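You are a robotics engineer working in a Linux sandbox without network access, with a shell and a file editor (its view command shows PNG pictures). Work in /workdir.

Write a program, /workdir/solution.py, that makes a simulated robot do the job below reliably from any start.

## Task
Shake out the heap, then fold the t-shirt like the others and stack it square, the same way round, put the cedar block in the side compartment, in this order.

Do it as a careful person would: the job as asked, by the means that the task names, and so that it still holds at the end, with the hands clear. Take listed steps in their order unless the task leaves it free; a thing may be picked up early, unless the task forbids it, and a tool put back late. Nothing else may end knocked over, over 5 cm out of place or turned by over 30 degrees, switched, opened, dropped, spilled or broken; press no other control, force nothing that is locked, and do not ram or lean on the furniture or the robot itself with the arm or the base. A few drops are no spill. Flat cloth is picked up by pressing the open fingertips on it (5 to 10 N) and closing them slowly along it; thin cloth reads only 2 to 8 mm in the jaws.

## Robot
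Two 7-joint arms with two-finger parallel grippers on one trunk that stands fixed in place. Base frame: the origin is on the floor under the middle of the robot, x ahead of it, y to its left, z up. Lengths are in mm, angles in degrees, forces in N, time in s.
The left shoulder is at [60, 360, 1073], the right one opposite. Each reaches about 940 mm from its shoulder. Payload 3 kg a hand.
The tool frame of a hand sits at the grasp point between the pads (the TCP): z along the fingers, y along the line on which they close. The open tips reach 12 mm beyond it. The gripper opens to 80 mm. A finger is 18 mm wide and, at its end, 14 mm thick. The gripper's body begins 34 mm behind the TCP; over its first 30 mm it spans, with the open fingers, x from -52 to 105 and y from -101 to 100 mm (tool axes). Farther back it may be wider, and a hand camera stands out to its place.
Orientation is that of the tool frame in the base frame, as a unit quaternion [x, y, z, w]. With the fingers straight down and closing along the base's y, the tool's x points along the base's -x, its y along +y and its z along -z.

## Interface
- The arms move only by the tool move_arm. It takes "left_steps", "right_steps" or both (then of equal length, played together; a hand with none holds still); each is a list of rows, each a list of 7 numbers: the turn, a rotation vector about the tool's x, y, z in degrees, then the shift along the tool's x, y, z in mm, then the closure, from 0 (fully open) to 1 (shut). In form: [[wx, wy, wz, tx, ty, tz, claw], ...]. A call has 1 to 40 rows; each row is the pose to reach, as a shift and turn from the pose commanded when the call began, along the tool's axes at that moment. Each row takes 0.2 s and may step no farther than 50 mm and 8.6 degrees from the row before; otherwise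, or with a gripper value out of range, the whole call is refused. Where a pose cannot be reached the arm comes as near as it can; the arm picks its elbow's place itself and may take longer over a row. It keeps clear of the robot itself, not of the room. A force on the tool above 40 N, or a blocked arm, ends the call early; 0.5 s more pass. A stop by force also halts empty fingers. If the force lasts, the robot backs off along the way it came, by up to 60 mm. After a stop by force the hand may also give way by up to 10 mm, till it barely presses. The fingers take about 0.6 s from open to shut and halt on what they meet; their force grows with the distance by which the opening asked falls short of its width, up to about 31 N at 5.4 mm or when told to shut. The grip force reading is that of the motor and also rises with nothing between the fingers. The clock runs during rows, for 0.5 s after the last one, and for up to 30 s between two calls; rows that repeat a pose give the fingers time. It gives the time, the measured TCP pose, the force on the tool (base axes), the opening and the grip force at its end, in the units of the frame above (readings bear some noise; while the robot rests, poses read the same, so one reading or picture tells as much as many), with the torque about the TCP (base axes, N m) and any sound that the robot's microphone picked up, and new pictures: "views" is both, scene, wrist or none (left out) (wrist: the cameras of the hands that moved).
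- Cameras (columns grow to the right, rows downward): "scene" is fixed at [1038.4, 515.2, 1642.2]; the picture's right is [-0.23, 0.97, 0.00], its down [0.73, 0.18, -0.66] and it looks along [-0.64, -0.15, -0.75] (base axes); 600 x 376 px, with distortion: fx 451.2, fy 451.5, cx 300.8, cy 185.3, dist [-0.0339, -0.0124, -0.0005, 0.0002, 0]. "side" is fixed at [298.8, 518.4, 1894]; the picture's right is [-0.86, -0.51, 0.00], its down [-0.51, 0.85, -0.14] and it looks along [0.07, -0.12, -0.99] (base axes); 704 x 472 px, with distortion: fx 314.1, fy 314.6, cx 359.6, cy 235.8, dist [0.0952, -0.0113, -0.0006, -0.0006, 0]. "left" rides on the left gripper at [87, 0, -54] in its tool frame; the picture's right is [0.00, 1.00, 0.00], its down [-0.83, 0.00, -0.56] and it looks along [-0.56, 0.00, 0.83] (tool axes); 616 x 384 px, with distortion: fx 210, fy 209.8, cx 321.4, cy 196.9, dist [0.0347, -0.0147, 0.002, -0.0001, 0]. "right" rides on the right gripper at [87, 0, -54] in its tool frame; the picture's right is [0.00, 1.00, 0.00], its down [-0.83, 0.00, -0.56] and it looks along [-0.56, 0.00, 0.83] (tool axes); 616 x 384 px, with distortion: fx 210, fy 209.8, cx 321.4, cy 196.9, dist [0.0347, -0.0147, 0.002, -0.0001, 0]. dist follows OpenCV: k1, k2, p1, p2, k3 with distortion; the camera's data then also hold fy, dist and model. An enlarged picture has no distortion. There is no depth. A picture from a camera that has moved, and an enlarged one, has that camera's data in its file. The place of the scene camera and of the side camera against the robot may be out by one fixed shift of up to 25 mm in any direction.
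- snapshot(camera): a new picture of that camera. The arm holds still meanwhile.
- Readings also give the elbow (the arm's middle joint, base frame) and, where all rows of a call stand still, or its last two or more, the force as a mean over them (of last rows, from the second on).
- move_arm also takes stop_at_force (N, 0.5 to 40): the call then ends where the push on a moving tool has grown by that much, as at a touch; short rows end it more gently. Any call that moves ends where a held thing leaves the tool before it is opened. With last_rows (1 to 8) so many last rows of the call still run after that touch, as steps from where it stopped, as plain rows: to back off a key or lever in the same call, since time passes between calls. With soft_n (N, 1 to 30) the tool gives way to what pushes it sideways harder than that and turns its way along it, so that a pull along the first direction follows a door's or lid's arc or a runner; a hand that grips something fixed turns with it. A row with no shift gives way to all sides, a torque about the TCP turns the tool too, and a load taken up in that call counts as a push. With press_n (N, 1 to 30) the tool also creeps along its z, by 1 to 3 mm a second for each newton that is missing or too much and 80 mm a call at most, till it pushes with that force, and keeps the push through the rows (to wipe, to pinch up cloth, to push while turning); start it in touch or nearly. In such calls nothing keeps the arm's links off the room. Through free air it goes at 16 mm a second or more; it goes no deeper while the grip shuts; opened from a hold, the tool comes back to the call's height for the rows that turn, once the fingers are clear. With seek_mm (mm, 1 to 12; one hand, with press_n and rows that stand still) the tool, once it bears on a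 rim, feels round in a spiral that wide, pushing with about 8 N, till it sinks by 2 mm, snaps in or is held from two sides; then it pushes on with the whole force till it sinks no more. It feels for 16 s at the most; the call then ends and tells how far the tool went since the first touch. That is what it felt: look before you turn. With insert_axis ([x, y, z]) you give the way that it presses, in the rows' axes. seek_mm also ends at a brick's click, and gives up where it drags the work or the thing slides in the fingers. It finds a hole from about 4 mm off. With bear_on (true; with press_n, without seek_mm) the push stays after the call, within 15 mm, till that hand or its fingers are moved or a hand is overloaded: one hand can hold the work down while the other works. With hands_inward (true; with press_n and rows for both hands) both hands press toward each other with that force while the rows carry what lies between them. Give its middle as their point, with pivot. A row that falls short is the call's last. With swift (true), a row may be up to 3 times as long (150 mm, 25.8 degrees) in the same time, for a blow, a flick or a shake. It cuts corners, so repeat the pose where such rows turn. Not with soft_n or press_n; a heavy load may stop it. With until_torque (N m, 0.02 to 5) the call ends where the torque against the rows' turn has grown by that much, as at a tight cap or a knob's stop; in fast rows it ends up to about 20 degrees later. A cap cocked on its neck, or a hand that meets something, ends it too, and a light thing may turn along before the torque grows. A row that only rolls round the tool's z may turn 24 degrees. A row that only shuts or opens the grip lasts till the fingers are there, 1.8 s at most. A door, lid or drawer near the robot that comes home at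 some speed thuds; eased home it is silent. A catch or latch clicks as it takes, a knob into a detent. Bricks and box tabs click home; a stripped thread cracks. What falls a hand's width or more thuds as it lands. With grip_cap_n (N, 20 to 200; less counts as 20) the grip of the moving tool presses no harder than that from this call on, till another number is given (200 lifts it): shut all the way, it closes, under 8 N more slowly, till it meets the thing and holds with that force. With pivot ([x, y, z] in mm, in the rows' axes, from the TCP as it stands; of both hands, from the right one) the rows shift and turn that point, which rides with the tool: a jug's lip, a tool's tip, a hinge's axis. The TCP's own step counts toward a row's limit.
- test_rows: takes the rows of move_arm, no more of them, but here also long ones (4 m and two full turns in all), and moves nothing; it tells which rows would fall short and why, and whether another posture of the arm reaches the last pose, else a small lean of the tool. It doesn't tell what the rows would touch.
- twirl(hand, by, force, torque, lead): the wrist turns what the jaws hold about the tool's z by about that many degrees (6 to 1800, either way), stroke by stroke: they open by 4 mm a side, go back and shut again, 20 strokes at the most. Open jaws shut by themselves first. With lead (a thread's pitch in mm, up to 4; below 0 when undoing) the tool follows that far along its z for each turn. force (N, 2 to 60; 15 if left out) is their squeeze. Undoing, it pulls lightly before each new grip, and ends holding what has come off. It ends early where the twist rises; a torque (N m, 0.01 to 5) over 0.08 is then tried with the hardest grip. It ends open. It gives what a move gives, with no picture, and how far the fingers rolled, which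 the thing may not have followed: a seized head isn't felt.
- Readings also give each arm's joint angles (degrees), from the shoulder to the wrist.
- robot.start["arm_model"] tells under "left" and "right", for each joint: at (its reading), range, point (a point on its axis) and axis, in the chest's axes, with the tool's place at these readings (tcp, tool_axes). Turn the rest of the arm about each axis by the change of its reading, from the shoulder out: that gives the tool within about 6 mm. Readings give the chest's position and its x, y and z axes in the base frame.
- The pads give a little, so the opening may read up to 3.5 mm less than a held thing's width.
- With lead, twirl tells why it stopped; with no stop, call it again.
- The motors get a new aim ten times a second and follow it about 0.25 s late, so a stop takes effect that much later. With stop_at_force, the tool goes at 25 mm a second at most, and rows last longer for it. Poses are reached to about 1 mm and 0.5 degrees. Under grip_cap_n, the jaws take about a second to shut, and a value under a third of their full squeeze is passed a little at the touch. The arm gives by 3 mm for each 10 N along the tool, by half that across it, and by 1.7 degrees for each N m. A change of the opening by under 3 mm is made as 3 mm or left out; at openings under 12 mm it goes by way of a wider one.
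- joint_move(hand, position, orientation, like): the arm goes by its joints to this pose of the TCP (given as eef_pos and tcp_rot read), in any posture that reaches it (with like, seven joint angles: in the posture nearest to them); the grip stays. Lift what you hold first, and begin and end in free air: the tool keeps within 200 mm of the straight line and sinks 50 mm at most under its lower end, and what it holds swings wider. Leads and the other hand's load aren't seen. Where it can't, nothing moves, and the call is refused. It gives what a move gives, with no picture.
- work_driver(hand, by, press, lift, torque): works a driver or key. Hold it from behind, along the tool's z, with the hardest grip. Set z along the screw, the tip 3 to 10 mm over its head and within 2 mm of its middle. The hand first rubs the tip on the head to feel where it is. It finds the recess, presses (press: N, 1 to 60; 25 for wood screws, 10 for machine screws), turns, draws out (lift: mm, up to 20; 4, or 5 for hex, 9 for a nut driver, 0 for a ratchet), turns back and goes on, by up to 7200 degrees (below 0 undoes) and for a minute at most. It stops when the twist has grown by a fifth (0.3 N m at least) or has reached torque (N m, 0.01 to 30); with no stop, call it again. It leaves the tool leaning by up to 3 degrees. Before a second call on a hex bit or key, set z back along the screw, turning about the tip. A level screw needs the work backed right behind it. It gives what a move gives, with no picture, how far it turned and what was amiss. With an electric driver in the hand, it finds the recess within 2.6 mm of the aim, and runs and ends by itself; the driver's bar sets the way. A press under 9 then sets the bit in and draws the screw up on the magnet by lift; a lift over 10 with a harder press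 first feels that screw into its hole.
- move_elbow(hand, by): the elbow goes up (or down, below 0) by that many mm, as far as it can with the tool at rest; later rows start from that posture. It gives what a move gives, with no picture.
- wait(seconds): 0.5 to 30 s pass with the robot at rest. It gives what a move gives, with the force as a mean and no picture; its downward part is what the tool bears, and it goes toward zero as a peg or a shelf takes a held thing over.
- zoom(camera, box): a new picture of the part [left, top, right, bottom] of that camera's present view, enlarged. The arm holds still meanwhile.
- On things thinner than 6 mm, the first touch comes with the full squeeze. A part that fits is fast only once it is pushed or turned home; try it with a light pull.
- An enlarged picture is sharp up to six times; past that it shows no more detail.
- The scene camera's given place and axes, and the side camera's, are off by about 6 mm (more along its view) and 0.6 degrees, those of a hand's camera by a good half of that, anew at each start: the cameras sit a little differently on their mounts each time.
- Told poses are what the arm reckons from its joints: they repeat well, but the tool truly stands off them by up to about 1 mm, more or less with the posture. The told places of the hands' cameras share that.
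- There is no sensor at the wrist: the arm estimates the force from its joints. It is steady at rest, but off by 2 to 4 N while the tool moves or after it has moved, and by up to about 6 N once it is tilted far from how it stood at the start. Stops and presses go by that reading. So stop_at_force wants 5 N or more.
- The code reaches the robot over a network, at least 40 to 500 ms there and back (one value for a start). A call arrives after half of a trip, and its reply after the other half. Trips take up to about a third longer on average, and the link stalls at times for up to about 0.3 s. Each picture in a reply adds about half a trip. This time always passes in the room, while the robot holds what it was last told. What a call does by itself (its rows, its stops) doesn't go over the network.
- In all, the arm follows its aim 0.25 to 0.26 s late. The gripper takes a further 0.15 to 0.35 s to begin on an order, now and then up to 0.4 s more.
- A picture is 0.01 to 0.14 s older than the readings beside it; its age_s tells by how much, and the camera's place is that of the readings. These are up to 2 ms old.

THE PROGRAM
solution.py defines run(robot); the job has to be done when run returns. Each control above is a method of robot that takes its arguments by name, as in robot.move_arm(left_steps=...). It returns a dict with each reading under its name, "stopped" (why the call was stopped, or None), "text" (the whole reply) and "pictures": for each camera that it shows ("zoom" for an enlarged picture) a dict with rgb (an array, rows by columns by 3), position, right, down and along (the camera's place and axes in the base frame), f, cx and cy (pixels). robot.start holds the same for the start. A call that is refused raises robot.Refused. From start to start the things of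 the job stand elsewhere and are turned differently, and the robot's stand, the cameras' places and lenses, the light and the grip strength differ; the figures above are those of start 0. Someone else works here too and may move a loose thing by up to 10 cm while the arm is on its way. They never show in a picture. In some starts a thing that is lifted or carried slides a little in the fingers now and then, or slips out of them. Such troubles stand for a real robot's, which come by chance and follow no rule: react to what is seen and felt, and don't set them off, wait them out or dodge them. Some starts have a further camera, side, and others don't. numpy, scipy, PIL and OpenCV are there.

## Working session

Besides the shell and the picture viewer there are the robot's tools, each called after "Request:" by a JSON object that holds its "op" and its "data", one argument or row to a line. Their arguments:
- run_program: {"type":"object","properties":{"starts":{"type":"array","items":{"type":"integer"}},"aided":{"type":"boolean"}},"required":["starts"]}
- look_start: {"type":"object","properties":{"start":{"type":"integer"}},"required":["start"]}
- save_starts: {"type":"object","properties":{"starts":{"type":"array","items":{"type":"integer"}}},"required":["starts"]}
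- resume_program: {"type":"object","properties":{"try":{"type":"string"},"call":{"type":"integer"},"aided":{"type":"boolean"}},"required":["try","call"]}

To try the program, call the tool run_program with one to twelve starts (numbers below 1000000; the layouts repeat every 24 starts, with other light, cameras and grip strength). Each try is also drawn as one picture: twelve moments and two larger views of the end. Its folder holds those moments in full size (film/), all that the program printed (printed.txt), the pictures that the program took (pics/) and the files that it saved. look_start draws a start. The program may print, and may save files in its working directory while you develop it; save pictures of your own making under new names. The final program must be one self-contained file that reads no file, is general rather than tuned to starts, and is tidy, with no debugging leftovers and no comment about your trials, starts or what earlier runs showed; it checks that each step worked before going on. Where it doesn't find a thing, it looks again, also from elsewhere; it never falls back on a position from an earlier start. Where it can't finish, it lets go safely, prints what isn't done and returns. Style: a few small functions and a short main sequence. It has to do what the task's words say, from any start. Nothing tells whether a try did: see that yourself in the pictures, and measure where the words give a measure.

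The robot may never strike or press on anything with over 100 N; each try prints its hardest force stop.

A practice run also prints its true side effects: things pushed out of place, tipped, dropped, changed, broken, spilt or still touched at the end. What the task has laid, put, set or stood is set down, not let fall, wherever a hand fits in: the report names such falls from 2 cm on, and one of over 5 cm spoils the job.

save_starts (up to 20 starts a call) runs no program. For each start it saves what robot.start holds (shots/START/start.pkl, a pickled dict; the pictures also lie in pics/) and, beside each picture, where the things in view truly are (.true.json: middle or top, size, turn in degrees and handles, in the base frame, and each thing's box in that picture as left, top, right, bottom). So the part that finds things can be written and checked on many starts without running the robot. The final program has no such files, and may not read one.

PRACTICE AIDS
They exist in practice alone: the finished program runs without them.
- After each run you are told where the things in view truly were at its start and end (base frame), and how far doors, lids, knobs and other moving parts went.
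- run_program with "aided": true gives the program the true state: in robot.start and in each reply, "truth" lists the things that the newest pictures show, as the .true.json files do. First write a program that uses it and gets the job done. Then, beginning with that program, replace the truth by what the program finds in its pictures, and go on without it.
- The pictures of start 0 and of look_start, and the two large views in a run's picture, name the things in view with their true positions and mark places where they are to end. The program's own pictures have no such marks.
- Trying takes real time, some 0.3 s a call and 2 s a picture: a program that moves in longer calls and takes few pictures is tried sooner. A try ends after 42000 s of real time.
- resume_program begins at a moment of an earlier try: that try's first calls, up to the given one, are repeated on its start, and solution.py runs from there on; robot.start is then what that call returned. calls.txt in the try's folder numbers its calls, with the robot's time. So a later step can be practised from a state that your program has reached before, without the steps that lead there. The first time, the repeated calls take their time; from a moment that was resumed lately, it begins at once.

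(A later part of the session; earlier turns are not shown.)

Request:
{"op": "run_program", "data": {
  "starts": [96,97,98,99,101,102,104,107,110,111,112,118],
  "aided": true
}}

```text
start 96: the program ran to its end; ended at 429 s after 186 calls; force stops 0; side effects: child tee is still touched; picture: runs/014_start96/film.png
truly, at the start (base frame, mm): yellow t-shirt middle [767.0, 113.0, 806.0], its own corners (two of the hem, then the upper outer ends) [[751.0, 103.0, 781.0], [817.0, 93.0, 781.0], [859.0, 88.0, 785.0], [668.0, 107.0, 781.0]], the middle of its top edge [857.0, 41.0, 781.0], 24% lying open; cedar block middle [512.0, 281.0, 791.0], turned -50.0 degrees; side compartment top [172.0, 808.0, 785.0], turned -39.0 degrees; battery middle [658.0, 530.0, 805.0], turned -3.0 degrees; checked napkin middle [638.0, 330.0, 803.0], its own corners [[724.0, 372.0, 807.0], [702.0, 295.0, 796.0], [684.0, 267.0, 794.0], [559.0, 309.0, 780.0]], 25% lying open; battery middle [689.0, 499.0, 805.0], turned -154.0 degrees; rechargeable battery middle [700.0, 573.0, 805.0], turned -26.0 degrees; sorting table middle drawer middle [467.0, 538.0, 683.0], slid to 0.0 (shut 0.0, open 288.0); rechargeable battery middle [732.0, 541.0, 805.0], turned -135.0 degrees; battery middle [764.0, 509.0, 805.0], turned -112.0 degrees
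truly, at the end (base frame, mm): yellow t-shirt middle [384.0, 584.0, 793.0], its own corners (two of the hem, then the upper outer ends) [[289.0, 405.0, 787.0], [485.0, 441.0, 782.0], [388.0, 769.0, 786.0], [462.0, 610.0, 802.0]], the middle of its top edge [399.0, 745.0, 797.0], 38% lying open; cedar block middle [512.0, 281.0, 791.0], turned -50.0 degrees; side compartment top [172.0, 808.0, 785.0], turned -39.0 degrees; sorting table middle drawer middle [467.0, 538.0, 683.0], slid to 0.0 (shut 0.0, open 288.0); checked napkin middle [631.0, 316.0, 800.0], its own corners [[719.0, 382.0, 809.0], [722.0, 302.0, 791.0], [624.0, 212.0, 790.0], [551.0, 293.0, 780.0]], 27% lying open; battery middle [658.0, 530.0, 805.0], turned -3.0 degrees; battery middle [689.0, 499.0, 805.0], turned -154.0 degrees; rechargeable battery middle [700.0, 573.0, 805.0], turned -26.0 degrees; rechargeable battery middle [732.0, 541.0, 805.0], turned -135.0 degrees
truly, parts that move: sorting table middle drawer slides from 0 (shut) to 288 (open) mm: 0 at the start, 0 to 0 on the way, 0 at the end; sorting table right drawer slides from 0 (shut) to 288 (open) mm: 0 at the start, 0 to 0 on the way, 0 at the end; viewer switch turns from 0 (shut) to 60 (open) degrees: 0 at the start, 0 to 0 on the way, 0 at the end; viewer contact arm turns from 0 (shut) to 100 (open) degrees: 100 at the start, 100 to 100 on the way, 100 at the end; desk stapler lever turns from 0 (shut) to 36 (open) degrees: -0 at the start, -0 to -0 on the way, -0 at the end; hole punch lever turns from 0 (shut) to 40 (open) degrees: -0 at the start, -0 to -0 on the way, -0 at the end

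start 97: the program ran to its end; ended at 237 s after 103 calls; force stops 0; side effects: linen tray was pushed out of place; picture: runs/014_start97/film.png
truly, at the start (base frame, mm): yellow t-shirt middle [552.0, -377.0, 806.0], its own corners (two of the hem, then the upper outer ends) [[535.0, -369.0, 781.0], [564.0, -429.0, 781.0], [584.0, -467.0, 785.0], [492.0, -299.0, 781.0]], the middle of its top edge [544.0, -492.0, 781.0], 24% lying open; cedar block middle [477.0, -95.0, 791.0], turned -85.0 degrees; side compartment top [649.0, 459.0, 785.0], turned -78.0 degrees; battery middle [740.0, -40.0, 805.0], turned -48.0 degrees; rechargeable battery middle [800.0, -40.0, 805.0], turned -71.0 degrees; checked napkin middle [585.0, -168.0, 803.0], its own corners [[675.0, -199.0, 807.0], [604.0, -238.0, 796.0], [573.0, -245.0, 794.0], [514.0, -127.0, 780.0]], 25% lying open; battery middle [740.0, -85.0, 805.0], turned 161.0 degrees; rechargeable battery middle [800.0, -85.0, 805.0], turned -180.0 degrees; battery middle [800.0, -130.0, 805.0], turned -157.0 degrees; photo slide middle [700.0, -390.0, 781.0], turned -91.0 degrees
truly, at the end (base frame, mm): yellow t-shirt middle [700.0, 142.0, 792.0], its own corners (two of the hem, then the upper outer ends) [[497.0, 30.0, 782.0], [509.0, 78.0, 782.0], [753.0, 210.0, 781.0], [794.0, 175.0, 796.0]], the middle of its top edge [874.0, 212.0, 792.0], 45% lying open; cedar block middle [477.0, -95.0, 791.0], turned -85.0 degrees; side compartment top [478.0, 322.0, 785.0], turned -109.0 degrees; battery middle [740.0, -40.0, 805.0], turned -48.0 degrees; rechargeable battery middle [800.0, -40.0, 805.0], turned -71.0 degrees; battery middle [740.0, -85.0, 805.0], turned 161.0 degrees;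 rechargeable battery middle [800.0, -85.0, 805.0], turned -180.0 degrees; battery middle [800.0, -130.0, 805.0], turned -157.0 degrees; checked napkin middle [584.0, -169.0, 803.0], its own corners [[675.0, -198.0, 807.0], [606.0, -238.0, 796.0], [571.0, -247.0, 792.0], [513.0, -130.0, 780.0]], 25% lying open; linen tray middle [515.0, 428.0, 791.0], turned -109.0 degrees; coin middle [909.0, -152.0, 781.0], turned -109.0 degrees; folded t-shirt middle [520.0, 457.0, 816.0], turned -108.0 degrees; number wheel middle [1005.0, -70.0, 832.0], turned to 0.0 degrees (shut 0.0, open 270.0); folded t-shirt middle [527.0, 462.0, 795.0], turned -111.0 degrees; coin middle [945.0, -140.0, 781.0], turned 153.0 degrees; coin middle [909.0, -185.0, 781.0], turned -64.0 degrees
truly, parts that move: viewer contact arm turns from 0 (shut) to 100 (open) degrees: 100 at the start, 100 to 100 on the way, 100 at the end; viewer switch turns from 0 (shut) to 60 (open) degrees: 0 at the start, 0 to 0 on the way, 0 at the end; shavings drawer slides from 0 (shut) to 45 (open) mm: 0 at the start, 0 to 0 on the way, 0 at the end; sharpener crank turns from 0 (shut) to 360 (open) degrees: 0 at the start, 0 to 0 on the way, 0 at the end; number wheel turns from 0 (shut) to 270 (open) degrees: 0 at the start, 0 to 0 on the way, 0 at the end; desk stapler lever turns from 0 (shut) to 36 (open) degrees: -0 at the start, -0 to -0 on the way, -0 at the end; staple hatch turns from 0 (shut) to 100 (open) degrees: -0 at the start, -0 to -0 on the way, -0 at the end

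start 98: the program ran to its end; ended at 108 s after 48 calls; force stops 0; side effects: child tee is still touched; picture: runs/014_start98/film.png
truly, at the start (base frame, mm): yellow t-shirt middle [734.0, -437.0, 806.0], its own corners (two of the hem, then the upper outer ends) [[717.0, -429.0, 781.0], [747.0, -489.0, 781.0], [766.0, -527.0, 785.0], [673.0, -359.0, 781.0]], the middle of its top edge [727.0, -552.0, 781.0], 24% lying open; cedar block middle [667.0, -99.0, 791.0], turned -70.0 degrees; side compartment top [799.0, 508.0, 785.0], turned -97.0 degrees; checked napkin middle [785.0, -167.0, 803.0], its own corners [[875.0, -199.0, 807.0], [805.0, -238.0, 796.0], [773.0, -245.0, 794.0], [714.0, -127.0, 780.0]], 25% lying open; sorting table middle drawer middle [811.0, 100.0, 683.0], slid to 0.0 (shut 0.0, open 288.0)
truly, at the end (base frame, mm): yellow t-shirt middle [590.0, -80.0, 637.0], its own corners (two of the hem, then the upper outer ends) [[615.0, -91.0, 888.0], [553.0, -14.0, 621.0], [586.0, -64.0, 401.0], [550.0, 1.0, 615.0]], the middle of its top edge [639.0, -98.0, 490.0], 10% lying open; cedar block middle [673.0, -124.0, 791.0], turned -55.0 degrees; side compartment top [799.0, 508.0, 785.0], turned -97.0 degrees; checked napkin middle [785.0, -167.0, 803.0], its own corners [[875.0, -199.0, 807.0], [805.0, -238.0, 796.0], [773.0, -245.0, 793.0], [714.0, -127.0, 780.0]], 25% lying open; battery middle [940.0, -85.0, 805.0], turned 161.0 degrees; battery middle [940.0, -40.0, 805.0], turned -48.0 degrees; sorting table middle drawer middle [811.0, 100.0, 683.0], slid to 0.0 (shut 0.0, open 288.0); rechargeable battery middle [1000.0, -85.0, 805.0], turned -180.0 degrees; battery middle [1000.0, -130.0, 805.0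], turned -157.0 degrees; rechargeable battery middle [1000.0, -40.0, 805.0], turned -71.0 degrees; coin saucer middle [970.0, -260.0, 789.0], turned 90.0 degrees; photo slide middle [900.0, -390.0, 781.0], turned -91.0 degrees; sorting table right drawer middle [811.0, -406.0, 683.0], slid to 0.0 (shut 0.0, open 288.0)
truly, parts that move: sorting table middle drawer slides from 0 (shut) to 288 (open) mm: 0 at the start, 0 to 0 on the way, 0 at the end; viewer switch turns from 0 (shut) to 60 (open) degrees: 0 at the start, 0 to 0 on the way, 0 at the end; viewer contact arm turns from 0 (shut) to 100 (open) degrees: 100 at the start, 100 to 100 on the way, 100 at the end; shavings drawer slides from 0 (shut) to 45 (open) mm: 0 at the start, 0 to 0 on the way, 0 at the end; sorting table right drawer slides from 0 (shut) to 288 (open) mm: 0 at the start, 0 to 0 on the way, 0 at the end

start 99: the program ran to its end; ended at 160 s after 75 calls; force stops 0; side effects: child tee is still touched; picture: runs/014_start99/film.png
truly, at the start (base frame, mm): yellow t-shirt middle [762.0, 104.0, 806.0], its own corners (two of the hem, then the upper outer ends) [[745.0, 96.0, 781.0], [809.0, 78.0, 781.0], [849.0, 66.0, 785.0], [664.0, 112.0, 781.0]], the middle of its top edge [841.0, 20.0, 781.0], 24% lying open; cedar block middle [480.0, 340.0, 791.0], turned -51.0 degrees; side compartment top [187.0, 825.0, 785.0], turned -40.0 degrees; battery middle [622.0, 566.0, 805.0], turned -3.0 degrees; battery middle [654.0, 534.0, 805.0], turned -154.0 degrees; checked napkin middle [603.0, 366.0, 803.0], its own corners [[689.0, 407.0, 807.0], [666.0, 330.0, 796.0], [649.0, 302.0, 794.0], [524.0, 344.0, 780.0]], 25% lying open; rechargeable battery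 middle [665.0, 608.0, 805.0], turned -26.0 degrees; rechargeable battery middle [697.0, 576.0, 805.0], turned -135.0 degrees; sorting table middle drawer middle [432.0, 574.0, 683.0], slid to 0.0 (shut 0.0, open 288.0); battery middle [728.0, 544.0, 805.0], turned -112.0 degrees
truly, at the end (base frame, mm): yellow t-shirt middle [350.0, 591.0, 787.0], its own corners (two of the hem, then the upper outer ends) [[241.0, 408.0, 822.0], [465.0, 391.0, 782.0], [553.0, 734.0, 782.0], [358.0, 668.0, 795.0]], the middle of its top edge [297.0, 775.0, 782.0], 69% lying open; cedar block middle [480.0, 340.0, 791.0], turned -51.0 degrees; side compartment top [187.0, 825.0, 785.0], turned -40.0 degrees; sorting table middle drawer middle [432.0, 574.0, 683.0], slid to 0.0 (shut 0.0, open 288.0); folded t-shirt middle [74.0, 912.0, 816.0], turned -38.0 degrees; folded t-shirt middle [73.0, 921.0, 795.0], turned -41.0 degrees; checked napkin middle [603.0, 366.0, 803.0], its own corners [[689.0, 407.0, 807.0], [666.0, 330.0, 796.0], [649.0, 302.0, 794.0], [524.0, 344.0, 780.0]], 25% lying open; linen tray middle [100.0, 898.0, 791.0], turned -40.0 degrees; battery middle [622.0, 566.0, 805.0], turned -3.0 degrees; battery middle [654.0, 534.0, 805.0], turned -154.0 degrees
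truly, parts that move: sorting table middle drawer slides from 0 (shut) to 288 (open) mm: 0 at the start, 0 to 0 on the way, 0 at the end; sorting table right drawer slides from 0 (shut) to 288 (open) mm: 0 at the start, 0 to 0 on the way, 0 at the end; viewer switch turns from 0 (shut) to 60 (open) degrees: 0 at the start, 0 to 0 on the way, 0 at the end; viewer contact arm turns from 0 (shut) to 100 (open) degrees: 100 at the start, 100 to 100 on the way, 100 at the end; shavings drawer slides from 0 (shut) to 45 (open) mm: 0 at the start, 0 to 0 on the way, 0 at the end; desk stapler lever turns from 0 (shut) to 36 (open) degrees: -0 at the start, -0 to -0 on the way, -0 at the end; number wheel turns from 0 (shut) to 270 (open) degrees: 0 at the start, 0 to 0 on the way, 0 at the end; hole punch lever turns from 0 (shut) to 40 (open) degrees: -0 at the start, -0 to -0 on the way, -0 at the end

start 101: the program ran to its end; ended at 340 s after 142 calls; force stops 0; side effects: none; picture: runs/014_start101/film.png
truly, at the start (base frame, mm): yellow t-shirt middle [692.0, -383.0, 806.0], its own corners (two of the hem, then the upper outer ends) [[675.0, -374.0, 781.0], [702.0, -435.0, 781.0], [719.0, -474.0, 785.0], [636.0, -302.0, 781.0]], the middle of its top edge [678.0, -497.0, 781.0], 24% lying open; cedar block middle [615.0, -51.0, 791.0], turned -93.0 degrees; side compartment top [801.0, 523.0, 785.0], turned -79.0 degrees; checked napkin middle [735.0, -117.0, 803.0], its own corners [[825.0, -149.0, 808.0], [754.0, -188.0, 796.0], [723.0, -195.0, 795.0], [665.0, -76.0, 780.0]], 25% lying open; battery middle [890.0, 10.0, 805.0], turned -48.0 degrees; photo slide middle [850.0, -340.0, 781.0], turned -91.0 degrees; photo slide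 middle [850.0, -405.0, 781.0], turned -84.0 degrees; battery middle [890.0, -35.0, 805.0], turned 161.0 degrees
truly, at the end (base frame, mm): yellow t-shirt middle [769.0, 662.0, 843.0], its own corners (two of the hem, then the upper outer ends) [[830.0, 744.0, 833.0], [805.0, 574.0, 824.0], [880.0, 632.0, 832.0], [808.0, 719.0, 845.0]], the middle of its top edge [857.0, 693.0, 835.0], 29% lying open; cedar block middle [746.0, 512.0, 796.0], turned -80.0 degrees; side compartment top [803.0, 526.0, 785.0], turned -79.0 degrees; folded t-shirt middle [770.0, 665.0, 816.0], turned -78.0 degrees; folded t-shirt middle [774.0, 673.0, 795.0], turned -80.0 degrees; linen tray middle [781.0, 637.0, 791.0], turned -79.0 degrees; photo slide middle [850.0, -405.0, 781.0], turned -84.0 degrees; photo slide middle [850.0, -340.0, 781.0], turned -91.0 degrees; photo slide middle [850.0, -470.0, 781.0], turned -90.0 degrees
truly, parts that move: viewer switch turns from 0 (shut) to 60 (open) degrees: 0 at the start, 0 to 0 on the way, 0 at the end; viewer contact arm turns from 0 (shut) to 100 (open) degrees: 100 at the start, 100 to 100 on the way, 100 at the end; shavings drawer slides from 0 (shut) to 45 (open) mm: 0 at the start, 0 to 0 on the way, 0 at the end; number wheel turns from 0 (shut) to 270 (open) degrees: 0 at the start, 0 to 0 on the way, 0 at the end; desk stapler lever turns from 0 (shut) to 36 (open) degrees: -0 at the start, -0 to -0 on the way, -0 at the end; repeat switch slides from 0 (shut) to 30 (open) mm: 0 at the start, 0 to 0 on the way, 0 at the end

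start 102: the program ran to its end; ended at 241 s after 104 calls; force stops 0; side effects: linen tray was pushed out of place; child tee is still touched; picture: runs/014_start102/film.png
truly, at the start (base frame, mm): yellow t-shirt middle [512.0, -360.0, 806.0], its own corners (two of the hem, then the upper outer ends) [[493.0, -355.0, 781.0], [532.0, -410.0, 781.0], [557.0, -443.0, 785.0], [439.0, -293.0, 781.0]], the middle of its top edge [523.0, -475.0, 781.0], 24% lying open; cedar block middle [476.0, -55.0, 791.0], turned -90.0 degrees; side compartment top [608.0, 539.0, 785.0], turned -97.0 degrees; checked napkin middle [585.0, -117.0, 803.0], its own corners [[675.0, -149.0, 807.0], [605.0, -188.0, 796.0], [573.0, -195.0, 794.0], [514.0, -77.0, 780.0]], 25% lying open; battery middle [740.0, 10.0, 805.0], turned -48.0 degrees; photo slide middle [700.0, -340.0, 781.0], turned -91.0 degrees; battery middle [740.0, -35.0, 805.0], turned 161.0 degrees; rechargeable battery middle [800.0, 10.0, 805.0], turned -71.0 degrees; coin saucer middle [770.0, -210.0, 789.0], turned 90.0 degrees; photo slide middle [700.0, -405.0, 781.0], turned -84.0 degrees; rechargeable battery middle [800.0, -35.0, 805.0], turned -180.0 degrees; battery middle [800.0, -80.0, 805.0], turned -157.0 degrees; photo slide middle [700.0, -470.0, 781.0], turned -90.0 degrees
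truly, at the end (base frame, mm): yellow t-shirt middle [695.0, 158.0, 788.0], its own corners (two of the hem, then the upper outer ends) [[493.0, 94.0, 782.0], [523.0, 47.0, 782.0], [754.0, 252.0, 781.0], [809.0, 150.0, 789.0]], the middle of its top edge [855.0, 218.0, 785.0], 44% lying open; cedar block middle [476.0, -55.0, 791.0], turned -90.0 degrees; side compartment top [469.0, 330.0, 785.0], turned -110.0 degrees; battery middle [740.0, 10.0, 805.0], turned -48.0 degrees; rechargeable battery middle [800.0, 10.0, 805.0], turned -71.0 degrees; battery middle [740.0, -35.0, 805.0], turned 161.0 degrees; rechargeable battery middle [800.0, -35.0, 805.0], turned -180.0 degrees; battery middle [800.0, -80.0, 805.0], turned -157.0 degrees; checked napkin middle [584.0, -116.0, 803.0], its own corners [[674.0, -149.0, 809.0], [604.0, -188.0, 795.0], [570.0, -192.0, 788.0], [514.0, -75.0, 780.0]], 24% lying open; linen tray middle [508.0, 436.0, 791.0], turned -110.0 degrees; coin middle [909.0, -102.0, 781.0], turned -109.0 degrees; coin middle [945.0, -90.0, 781.0], turned 153.0 degrees; folded t-shirt middle [520.0, 470.0, 795.0], turned -112.0 degrees; folded t-shirt middle [513.0, 466.0, 816.0], turned -109.0 degrees; coin middle [909.0, -135.0, 781.0], turned -64.0 degrees; coin saucer middle [770.0, -210.0, 789.0], turned 90.0 degrees
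truly, parts that move: viewer contact arm turns from 0 (shut) to 100 (open) degrees: 100 at the start, 100 to 100 on the way, 100 at the end; viewer switch turns from 0 (shut) to 60 (open) degrees: 0 at the start, 0 to 0 on the way, 0 at the end; shavings drawer slides from 0 (shut) to 45 (open) mm: 0 at the start, 0 to 0 on the way, 0 at the end; sharpener crank turns from 0 (shut) to 360 (open) degrees: 0 at the start, 0 to 0 on the way, 0 at the end; number wheel turns from 0 (shut) to 270 (open) degrees: 0 at the start, 0 to 0 on the way, 0 at the end; desk stapler lever turns from 0 (shut) to 36 (open) degrees: -0 at the start, -0 to -0 on the way, -0 at the end; staple hatch turns from 0 (shut) to 100 (open) degrees: -0 at the start, -0 to -0 on the way, -0 at the end

start 104: the program ran to its end; ended at 157 s after 75 calls; force stops 0; side effects: child tee is still touched; picture: runs/014_start104/film.png
truly, at the start (base frame, mm): yellow t-shirt middle [555.0, -140.0, 806.0], its own corners (two of the hem, then the upper outer ends) [[538.0, -132.0, 781.0], [570.0, -191.0, 781.0], [590.0, -228.0, 785.0], [492.0, -64.0, 781.0]], the middle of its top edge [552.0, -255.0, 781.0], 24% lying open; cedar block middle [466.0, 190.0, 791.0], turned -98.0 degrees; side compartment top [625.0, 755.0, 785.0], turned -91.0 degrees; checked napkin middle [585.0, 132.0, 803.0], its own corners [[675.0, 101.0, 807.0], [604.0, 62.0, 796.0], [573.0, 55.0, 794.0], [514.0, 173.0, 780.0]], 25% lying open; photo slide middle [700.0, -90.0, 781.0], turned -91.0 degrees; battery middle [740.0, 260.0, 805.0], turned -48.0 degrees; photo slide middle [700.0, -155.0, 781.0], turned -84.0 degrees; coin saucer middle [770.0, 40.0, 789.0], turned 90.0 degrees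; battery middle [740.0, 215.0, 805.0], turned 161.0 degrees; photo slide middle [700.0, -220.0, 781.0], turned -90.0 degrees; rechargeable battery middle [800.0, 260.0, 805.0], turned -71.0 degrees
truly, at the end (base frame, mm): yellow t-shirt middle [615.0, -191.0, 1057.0], its own corners (two of the hem, then the upper outer ends) [[530.0, -367.0, 1132.0], [531.0, -376.0, 966.0], [700.0, -126.0, 866.0], [623.0, -69.0, 1116.0]], the middle of its top edge [699.0, -50.0, 1105.0], 23% lying open; cedar block middle [466.0, 190.0, 791.0], turned -98.0 degrees; side compartment top [625.0, 755.0, 785.0], turned -91.0 degrees; viewer contact arm middle [894.0, -195.0, 903.0], turned to 100.0 degrees (shut 0.0, open 100.0); photo slide middle [700.0, -90.0, 781.0], turned -91.0 degrees; viewer switch middle [800.0, -212.0, 816.0], turned to 0.0 degrees (shut 0.0, open 60.0); photo slide middle [700.0, -155.0, 781.0], turned -84.0 degrees; slide viewer middle [843.0, -163.0, 827.0], turned -79.0 degrees
truly, parts that move: sharpener crank turns from 0 (shut) to 360 (open) degrees: 0 at the start, 0 to 0 on the way, 0 at the end; viewer contact arm turns from 0 (shut) to 100 (open) degrees: 100 at the start, 100 to 100 on the way, 100 at the end; shavings drawer slides from 0 (shut) to 45 (open) mm: 0 at the start, 0 to 0 on the way, 0 at the end; viewer switch turns from 0 (shut) to 60 (open) degrees: 0 at the start, 0 to 0 on the way, 0 at the end; desk stapler lever turns from 0 (shut) to 36 (open) degrees: -0 at the start, -0 to -0 on the way, -0 at the end

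start 107: the program ran to its end; ended at 10 s after 12 calls; force stops 0; side effects: none; picture: runs/014_start107/film.png
truly, at the start (base frame, mm): yellow t-shirt middle [637.0, -725.0, 806.0], its own corners (two of the hem, then the upper outer ends) [[620.0, -716.0, 781.0], [647.0, -777.0, 781.0], [664.0, -816.0, 785.0], [581.0, -644.0, 781.0]], the middle of its top edge [623.0, -839.0, 781.0], 24% lying open; cedar block middle [565.0, -395.0, 791.0], turned -82.0 degrees; side compartment top [701.0, 216.0, 785.0], turned -84.0 degrees; checked napkin middle [685.0, -467.0, 803.0], its own corners [[775.0, -499.0, 807.0], [705.0, -538.0, 796.0], [673.0, -545.0, 794.0], [614.0, -427.0, 780.0]], 25% lying open
truly, at the end (base frame, mm): yellow t-shirt middle [637.0, -725.0, 806.0], its own corners (two of the hem, then the upper outer ends) [[620.0, -716.0, 781.0], [647.0, -777.0, 781.0], [664.0, -816.0, 785.0], [581.0, -644.0, 781.0]], the middle of its top edge [623.0, -839.0, 781.0], 24% lying open; cedar block middle [565.0, -395.0, 791.0], turned -82.0 degrees; side compartment top [701.0, 216.0, 785.0], turned -84.0 degrees; folded t-shirt middle [681.0, 357.0, 816.0], turned -83.0 degrees; folded t-shirt middle [686.0, 364.0, 795.0], turned -86.0 degrees; linen tray middle [689.0, 329.0, 791.0], turned -84.0 degrees; checked napkin middle [685.0, -467.0, 803.0], its own corners [[775.0, -499.0, 807.0], [705.0, -538.0, 796.0], [673.0, -545.0, 794.0], [614.0, -427.0, 780.0]], 25% lying open; battery middle [840.0, -385.0, 805.0], turned 161.0 degrees; battery middle [840.0, -340.0, 805.0], turned -48.0 degrees; rechargeable battery middle [900.0, -385.0, 805.0], turned -180.0 degrees; battery middle [900.0, -430.0, 805.0],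 turned -157.0 degrees; rechargeable battery middle [900.0, -340.0, 805.0], turned -71.0 degrees

start 110: the program ran to its end; ended at 345 s after 145 calls; force stops 0; side effects: none; picture: runs/014_start110/film.png
truly, at the start (base frame, mm): yellow t-shirt middle [620.0, -373.0, 806.0], its own corners (two of the hem, then the upper outer ends) [[602.0, -366.0, 781.0], [636.0, -424.0, 781.0], [658.0, -459.0, 785.0], [553.0, -300.0, 781.0]], the middle of its top edge [621.0, -488.0, 781.0], 24% lying open; cedar block middle [559.0, -112.0, 791.0], turned -80.0 degrees; side compartment top [709.0, 483.0, 785.0], turned -86.0 degrees; battery middle [840.0, -40.0, 805.0], turned -48.0 degrees; battery middle [840.0, -85.0, 805.0], turned 161.0 degrees; checked napkin middle [685.0, -167.0, 803.0], its own corners [[775.0, -199.0, 808.0], [705.0, -238.0, 796.0], [672.0, -245.0, 794.0], [614.0, -126.0, 780.0]], 25% lying open; rechargeable battery middle [900.0, -40.0, 805.0], turned -71.0 degrees; sorting table middle drawer middle [711.0, 100.0, 683.0], slid to 0.0 (shut 0.0, open 288.0); rechargeable battery middle [900.0, -85.0, 805.0], turned -180.0 degrees
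truly, at the end (base frame, mm): yellow t-shirt middle [682.0, 627.0, 844.0], its own corners (two of the hem, then the upper outer ends) [[745.0, 716.0, 828.0], [723.0, 538.0, 825.0], [772.0, 586.0, 828.0], [733.0, 630.0, 836.0]], the middle of its top edge [768.0, 666.0, 835.0], 28% lying open; cedar block middle [648.0, 483.0, 796.0], turned -87.0 degrees; side compartment top [709.0, 489.0, 785.0], turned -86.0 degrees; folded t-shirt middle [693.0, 631.0, 816.0], turned -84.0 degrees; folded t-shirt middle [698.0, 638.0, 795.0], turned -87.0 degrees; linen tray middle [700.0, 602.0, 791.0], turned -86.0 degrees; photo slide middle [800.0, -390.0, 781.0], turned -91.0 degrees; photo slide middle [800.0, -455.0, 781.0], turned -84.0 degrees; viewer contact arm middle [994.0, -495.0, 903.0], turned to 100.0 degrees (shut 0.0, open 100.0); photo slide middle [800.0, -520.0, 781.0], turned -90.0 degrees; viewer switch middle [900.0, -511.0, 816.0], turned to 0.0 degrees (shut 0.0, open 60.0); checked napkin middle [685.0, -167.0, 803.0], its own corners [[775.0, -199.0, 808.0], [705.0, -238.0, 796.0], [672.0, -245.0, 795.0], [614.0, -126.0, 780.0]], 25% lying open
truly, parts that move: sorting table middle drawer slides from 0 (shut) to 288 (open) mm: 0 at the start, 0 to 0 on the way, 0 at the end; viewer contact arm turns from 0 (shut) to 100 (open) degrees: 100 at the start, 100 to 100 on the way, 100 at the end; viewer switch turns from 0 (shut) to 60 (open) degrees: 0 at the start, 0 to 0 on the way, 0 at the end; shavings drawer slides from 0 (shut) to 45 (open) mm: 0 at the start, 0 to 0 on the way, 0 at the end; sharpener crank turns from 0 (shut) to 360 (open) degrees: 0 at the start, 0 to 0 on the way, 0 at the end; number wheel turns from 0 (shut) to 270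 (open) degrees: 0 at the start, 0 to 0 on the way, 0 at the end; desk stapler lever turns from 0 (shut) to 36 (open) degrees: -0 at the start, -0 to -0 on the way, -0 at the end; staple hatch turns from 0 (shut) to 100 (open) degrees: -0 at the start, -0 to -0 on the way, -0 at the end

start 111: the program ran to its end; ended at 445 s after 176 calls; force stops 0; side effects: child tee is still touched; picture: runs/014_start111/film.png
truly, at the start (base frame, mm): yellow t-shirt middle [616.0, -556.0, 806.0], its own corners (two of the hem, then the upper outer ends) [[598.0, -551.0, 781.0], [636.0, -606.0, 781.0], [660.0, -640.0, 785.0], [545.0, -488.0, 781.0]], the middle of its top edge [625.0, -671.0, 781.0], 24% lying open; cedar block middle [593.0, -198.0, 791.0], turned -95.0 degrees; side compartment top [674.0, 369.0, 785.0], turned -101.0 degrees; checked napkin middle [685.0, -267.0, 803.0], its own corners [[775.0, -299.0, 807.0], [705.0, -338.0, 796.0], [673.0, -345.0, 794.0], [614.0, -227.0, 780.0]], 25% lying open; battery middle [840.0, -140.0, 805.0], turned -48.0 degrees; sorting table middle drawer middle [711.0, 0.0, 683.0], slid to 0.0 (shut 0.0, open 288.0); battery middle [840.0, -185.0, 805.0], turned 161.0 degrees; rechargeable battery middle [900.0, -140.0, 805.0], turned -71.0 degrees; rechargeable battery middle [900.0, -185.0, 805.0], turned -180.0 degrees; battery middle [900.0, -230.0, 805.0], turned -157.0 degrees
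truly, at the end (base frame, mm): yellow t-shirt middle [615.0, 101.0, 792.0], its own corners (two of the hem, then the upper outer ends) [[493.0, 311.0, 777.0], [641.0, 225.0, 782.0], [640.0, -89.0, 780.0], [620.0, -3.0, 787.0]], the middle of its top edge [745.0, -23.0, 782.0], 39% lying open; cedar block middle [593.0, -198.0, 791.0], turned -95.0 degrees; side compartment top [674.0, 369.0, 785.0], turned -101.0 degrees; checked napkin middle [685.0, -267.0, 803.0], its own corners [[775.0, -299.0, 807.0], [705.0, -338.0, 796.0], [673.0, -345.0, 794.0], [614.0, -227.0, 780.0]], 25% lying open; battery middle [840.0, -140.0, 805.0], turned -48.0 degrees; battery middle [840.0, -185.0, 805.0], turned 161.0 degrees; rechargeable battery middle [900.0, -140.0, 805.0], turned -71.0 degrees; rechargeable battery middle [900.0, -185.0, 805.0], turned -180.0 degrees; battery middle [900.0, -230.0, 805.0], turned -157.0 degrees; folded t-shirt middle [697.0, 509.0, 816.0], turned -100.0 degrees; folded t-shirt middle [704.0, 514.0, 795.0], turned -103.0 degrees; coin saucer middle [870.0, -360.0, 789.0], turned 90.0 degrees; linen tray middle [696.0, 480.0, 791.0], turned -101.0 degrees; coin middle [1009.0, -252.0, 781.0], turned -109.0 degrees; coin middle [1009.0, -285.0, 781.0], turned -64.0 degrees; photo slide middle [800.0, -490.0, 781.0], turned -91.0 degrees
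truly, parts that move: sorting table middle drawer slides from 0 (shut) to 288 (open) mm: 0 at the start, 0 to 0 on the way, 0 at the end; viewer switch turns from 0 (shut) to 60 (open) degrees: 0 at the start, 0 to 0 on the way, 0 at the end; viewer contact arm turns from 0 (shut) to 100 (open) degrees: 100 at the start, 100 to 100 on the way, 100 at the end; shavings drawer slides from 0 (shut) to 45 (open) mm: 0 at the start, 0 to 0 on the way, 0 at the end; sharpener crank turns from 0 (shut) to 360 (open) degrees: 0 at the start, 0 to 0 on the way, 0 at the end; number wheel turns from 0 (shut) to 270 (open) degrees: 0 at the start, 0 to 0 on the way, 0 at the end

start 112: the program ran to its end; ended at 203 s after 103 calls; force stops 0; side effects: linen tray was pushed out of place; picture: runs/014_start112/film.png
truly, at the start (base frame, mm): yellow t-shirt middle [670.0, -453.0, 806.0], its own corners (two of the hem, then the upper outer ends) [[651.0, -448.0, 781.0], [689.0, -503.0, 781.0], [714.0, -537.0, 785.0], [598.0, -385.0, 781.0]], the middle of its top edge [678.0, -568.0, 781.0], 24% lying open; cedar block middle [618.0, -153.0, 791.0], turned -79.0 degrees; side compartment top [825.0, 471.0, 785.0], turned -66.0 degrees
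truly, at the end (base frame, mm): yellow t-shirt middle [684.0, 36.0, 784.0], its own corners (two of the hem, then the upper outer ends) [[513.0, 39.0, 708.0], [553.0, 15.0, 724.0], [768.0, 150.0, 781.0], [792.0, 24.0, 797.0]], the middle of its top edge [858.0, 68.0, 791.0], 34% lying open; cedar block middle [618.0, -153.0, 791.0], turned -79.0 degrees; side compartment top [590.0, 263.0, 785.0], turned -120.0 degrees; checked napkin middle [735.0, -218.0, 803.0], its own corners [[825.0, -249.0, 807.0], [754.0, -288.0, 796.0], [723.0, -295.0, 794.0], [664.0, -177.0, 780.0]], 25% lying open; battery middle [890.0, -90.0, 805.0], turned -48.0 degrees; battery middle [890.0, -135.0, 805.0], turned 161.0 degrees; rechargeable battery middle [950.0, -90.0, 805.0], turned -71.0 degrees; rechargeable battery middle [950.0, -135.0, 805.0], turned -180.0 degrees; linen tray middle [646.0, 361.0, 791.0], turned -120.0 degrees; battery middle [950.0, -180.0, 805.0], turned -157.0 degrees; folded t-shirt middle [656.0, 389.0, 816.0], turned -119.0 degrees; folded t-shirt middle [664.0, 392.0, 795.0], turned -121.0 degrees; coin saucer middle [920.0, -310.0, 789.0], turned 90.0 degrees; coin middle [1059.0, -202.0, 781.0], turned -109.0 degrees; coin middle [1059.0, -235.0, 781.0], turned -64.0 degrees
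truly, parts that move: viewer switch turns from 0 (shut) to 60 (open) degrees: 0 at the start, 0 to 0 on the way, 0 at the end; viewer contact arm turns from 0 (shut) to 100 (open) degrees: 100 at the start, 100 to 100 on the way, 100 at the end; shavings drawer slides from 0 (shut) to 45 (open) mm: 0 at the start, 0 to 0 on the way, 0 at the end; sharpener crank turns from 0 (shut) to 360 (open) degrees: 0 at the start, 0 to 0 on the way, 0 at the end; number wheel turns from 0 (shut) to 270 (open) degrees: 0 at the start, 0 to 0 on the way, 0 at the end; desk stapler lever turns from 0 (shut) to 36 (open) degrees: -0 at the start, -0 to -0 on the way, -0 at the end; repeat switch slides from 0 (shut) to 30 (open) mm: 0 at the start, 0 to 0 on the way, 0 at the end; adding machine plus key slides from 0 (shut) to 4 (open) mm: -0 at the start, -0 to -0 on the way, -0 at the end

start 118: the program ran to its end; ended at 363 s after 156 calls; force stops 0; side effects: none; picture: runs/014_start118/film.png
truly, at the start (base frame, mm): yellow t-shirt middle [675.0, -552.0, 806.0], its own corners (two of the hem, then the upper outer ends) [[658.0, -543.0, 781.0], [685.0, -604.0, 781.0], [702.0, -643.0, 785.0], [619.0, -471.0, 781.0]], the middle of its top edge [661.0, -666.0, 781.0], 24% lying open; cedar block middle [652.0, -241.0, 791.0], turned -101.0 degrees; side compartment top [820.0, 362.0, 785.0], turned -75.0 degrees; sorting table middle drawer middle [761.0, -50.0, 683.0], slid to 0.0 (shut 0.0, open 288.0); checked napkin middle [735.0, -317.0, 803.0], its own corners [[825.0, -349.0, 807.0], [755.0, -388.0, 796.0], [723.0, -395.0, 794.0], [664.0, -277.0, 780.0]], 25% lying open
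truly, at the end (base frame, mm): yellow t-shirt middle [756.0, 511.0, 846.0], its own corners (two of the hem, then the upper outer ends) [[828.0, 468.0, 831.0], [832.0, 544.0, 831.0], [839.0, 572.0, 829.0], [692.0, 581.0, 823.0]], the middle of its top edge [849.0, 538.0, 856.0], 23% lying open; cedar block middle [754.0, 343.0, 796.0], turned -74.0 degrees; side compartment top [816.0, 362.0, 785.0], turned -75.0 degrees; folded t-shirt middle [775.0, 499.0, 816.0], turned -74.0 degrees; folded t-shirt middle [778.0, 506.0, 795.0], turned -76.0 degrees; linen tray middle [787.0, 472.0, 791.0], turned -75.0 degrees; checked napkin middle [735.0, -317.0, 803.0], its own corners [[825.0, -349.0, 807.0], [755.0, -388.0, 796.0], [723.0, -395.0, 794.0], [664.0, -277.0, 780.0]], 25% lying open
truly, parts that move: sorting table middle drawer slides from 0 (shut) to 288 (open) mm: 0 at the start, 0 to 0 on the way, 0 at the end; viewer switch turns from 0 (shut) to 60 (open) degrees: 0 at the start, 0 to 0 on the way, 0 at the end; viewer contact arm turns from 0 (shut) to 100 (open) degrees: 100 at the start, 100 to 100 on the way, 100 at the end; shavings drawer slides from 0 (shut) to 45 (open) mm: 0 at the start, 0 to 0 on the way, 0 at the end; sharpener crank turns from 0 (shut) to 360 (open) degrees: 0 at the start, 0 to 0 on the way, 0 at the end; number wheel turns from 0 (shut) to 270 (open) degrees: 0 at the start, 0 to 0 on the way, 0 at the end; desk stapler lever turns from 0 (shut) to 36 (open) degrees: -0 at the start, -0 to -0 on the way, -0 at the end; repeat switch slides from 0 (shut) to 30 (open) mm: 0 at the start, 0 to 0 on the way, 0 at the end
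```

```bash
cd /workdir; for n in 96 97 98 99 101 102 104 107 110 111 112 118; do echo "== $n"; grep -v '^  #' runs/014_start$n/log.txt | grep -v '^site\|^tip\|^blocks\|^bench\|^    \|^Traceback' | cut -c1-230; done
```

```text
== 96
tray 0.116 [ 82.2 875.3 320.5]
taut 361 518
taut 303 429
flat 0.62 [422.7 543.3  90. ] 0.015 [445.2 730.8  70. ] wanted 76.98971185583395
taut 413 519
taut 311 435
flat 0.59 [412.7 538.3  90. ] 0.02 [436.7 701.8  70. ] wanted 76.98971185583395
taut 415 519
taut 315 418
flat 0.65 [427.7 558.3  90. ] 0.015 [436.7 733.8  90. ] wanted 76.98971185583395
taut 379 519
taut 293 416
flat 0.35 [372.7 578.3  90. ] 0.024 [375.7 747.8  94. ] wanted 76.98971185583395
  File "solution.py", line 1014, in run
  File "solution.py", line 830, in shake_out
<run_path>.Failure: the shirt would not lie flat

== 97
tray 0.137 [622.8 564.1 281.5]
taut 386 514
taut 292 415
flat 0.89 [542.3 151.1  88. ] 0.036 [549.1 356.5 104. ] wanted 78.32043804243699
taut 384 412
strip [678.3 129.2  24.6] 444 176 collar 0.052 [230.9  27. ] -20.0 [[-57, -69, -79, -86, -86, -87], [85, 84, 73, 66, 68, 82]]
tray 0.14 [622.8 564.1 281.5]
tray 0.138 [ 512.9  423.2 -109.5]
  File "solution.py", line 1017, in run
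  File "solution.py", line 899, in fold_onto_pile
  File "solution.py", line 655, in pinch
  File "solution.py", line 257, in go
  File "solution.py", line 243, in move
<run_path>.Failure: an arm could not get where it was to go

== 98
tray 0.133 [812. 623. 263.]
taut 382 514
  File "solution.py", line 1014, in run
  File "solution.py", line 822, in shake_out
  File "solution.py", line 802, in spread
  File "solution.py", line 738, in take_edge
  File "solution.py", line 390, in find_cloth
<run_path>.Failure: the shirt is not where it was

== 99
tray 0.119 [ 99.5 896.7 320. ]
taut 358 519
taut 312 407
flat 0.41 [354.1 648.5   0. ] 0.038 [510.1 653.  -20. ] wanted 86.04304098567036
  File "solution.py", line 1014, in run
  File "solution.py", line 822, in shake_out
  File "solution.py", line 793, in spread
  File "solution.py", line 727, in trail
  File "solution.py", line 243, in move
<run_path>.Failure: an arm could not get where it was to go

== 101
tray 0.116 [781.2 635.2 281. ]
taut 375 519
taut 331 412
flat 0.88 [690.7 200.8  88. ] 0.036 [675.  398.7 100. ] wanted 82.09393690927982
taut 374 402
strip [685.7  61.8  15.3] 372 156 collar 0.034 [175.5 -12.1] 20.0 [[-71, -77, -76, -73, -69, -67], [74, 76, 71, 72, 75, 51]]
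tray 0.115 [781.2 635.2 281. ]
tray 0.134 [ 644.9  378.1 -118.6]
stack [-126.  113. -135.  114.] 244 238 -12 fill 0.74 collar 0.055 [88.1  6.5] 20.0
tray 0.111 [ 644.9  378.1 -118.6]
tray 0.09 [783.2 637.2 280.5]
block 0.59 [615.5 -50.5   0. ]
block 0.59 [612.5 -50.5 177. ]
block 0.64 [615.5 -52.  177. ]
block 0.77 [747.1 511.4   6. ]
== 102
tray 0.14 [619.5 651.6 263.5]
taut 407 519
taut 333 415
flat 0.88 [595.1 253.7  74. ] 0.04 [645.9 447.1  82. ] wanted 68.04191553490881
taut 380 408
strip [680.6 147.5  25.2] 446 168 collar 0.031 [215.1   4.9] -12.0 [[-63, -77, -81, -83, -81, -82], [80, 79, 77, 78, 79, 81]]
tray 0.141 [617.5 651.6 263.5]
tray 0.141 [ 505.4  437.  -109.9]
  File "solution.py", line 1017, in run
  File "solution.py", line 902, in fold_onto_pile
  File "solution.py", line 700, in carry
  File "solution.py", line 238, in move
<run_path>.Failure: stopped in row 1 (left hand): the arm was blocked (arm near the other arm); the commanded pose is now the measured one

== 104
tray 0.128 [622.2 867.8 269. ]
taut 337 500
taut 304 407
flat 0.87 [527.5 454.3  86. ] 0.03 [533.6 684.8  90. ] wanted 74.14134669092306
  File "solution.py", line 1014, in run
  File "solution.py", line 847, in fold_sides
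  File "solution.py", line 708, in hang_out
  File "solution.py", line 701, in carry
  File "solution.py", line 670, in check_hold
<run_path>.Failure: the shirt slipped from the fingers

== 107
tray 0.148 [685.9 328.1 276.5]
  File "solution.py", line 1013, in run
  File "solution.py", line 495, in __init__
  File "solution.py", line 522, in patch
<run_path>.Failure: no yellow shirt is to be seen

== 110
tray 0.134 [700.8 598.1 274. ]
taut 373 519
taut 324 407
flat 0.84 [673.5 154.9  90. ] 0.033 [634.5 349.9 106. ] wanted 78.4458350205989
taut 345 375
strip [662.6  66.3  18.3] 415 159 collar 0.026 [200.5  -4.2] -4.0 [[-60, -68, -77, -79, -75, -77], [75, 72, 61, 52, 56, 77]]
tray 0.136 [700.8 598.1 274. ]
tray 0.139 [ 594.2  401.4 -114.8]
stack [-129.  110. -117.  111.] 229 231 18 fill 0.76 collar 0.032 [87.3 29.3] 20.0
tray 0.114 [ 594.2  401.4 -114.8]
tray 0.117 [698.8 604.1 274.5]
block 0.57 [ 558.5 -111.    12. ]
block 0.57 [ 555.5 -112.5   12. ]
block 0.6 [ 558.5 -111.    12. ]
block 0.77 [646.4 483.2   0. ]
== 111
tray 0.132 [694.9 477.8 258.5]
taut 340 486
taut 310 382
flat 0.65 [653.1  88.7  72. ] 0.026 [707.3 257.6  92. ] wanted 79.1221958094111
taut 360 465
taut 291 408
flat 0.42 [643.1 103.7  90. ] 0.013 [620.6 298.7  90. ] wanted 79.1221958094111
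taut 348 459
taut 293 428
flat 0.27 [623.1 108.7  90. ] 0.037 [633.6 308.2  78. ] wanted 79.1221958094111
taut 359 441
taut 263 352
flat 0.64 [653.1 103.7 214. ] 0.043 [506.4  11.1 194. ] wanted 79.1221958094111
  File "solution.py", line 1014, in run
  File "solution.py", line 830, in shake_out
<run_path>.Failure: the shirt would not lie flat

== 112
tray 0.139 [776.2 575.4 294. ]
taut 394 518
taut 309 399
flat 0.86 [684.5 111.5  92. ] 0.036 [655.2 292.9 104. ] wanted 85.16015466323489
taut 331 361
strip [690.8  35.2  26.6] 361 180 collar 0.033 [136.8 -27.5] -4.0 [[-89, -87, -78, -61, -46, -34], [72, 84, 45, 53, 79, 76]]
tray 0.141 [776.2 575.4 294. ]
tray 0.137 [ 645.6  364.5 -119.9]
  File "solution.py", line 1017, in run
  File "solution.py", line 899, in fold_onto_pile
  File "solution.py", line 657, in pinch
  File "solution.py", line 238, in move
<run_path>.Failure: stopped in row 1 (left hand): the arm was blocked (hand on the other arm); the commanded pose is now the measured one

== 118
tray 0.123 [784.9 467.9 284.5]
taut 384 518
taut 326 420
flat 0.79 [675.9  41.5  92. ] 0.021 [646.6 203.4  84. ] wanted 88.5425403347283
taut 337 367
strip [677.3   3.2  14. ] 346 186 collar 0.027 [183.   -4.7] 12.0 [[-65, -86, -71, -77, -88, -92], [69, 67, 91, 56, 45, -25]]
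tray 0.125 [784.9 467.9 284.5]
tray 0.132 [ 647.4  354.4 -118.8]
stack [-119.  109.  -66.  109.] 228 175 1 fill 0.8 collar 0.036 [83.6 32.9] 4.0
tray 0.126 [ 647.4  354.4 -118.8]
tray 0.122 [780.9 467.9 285. ]
block 0.49 [ 651. -240.  168.]
block 0.57 [ 651. -243.  171.]
block 0.48 [ 651.  -238.5  168. ]
block 0.55 [647.6   1.2 120. ]
block 0.56 [649.1  -3.3 120. ]
block 0.59 [655.1   1.2 120. ]
block 0.76 [748.7 339.2  15. ]
```

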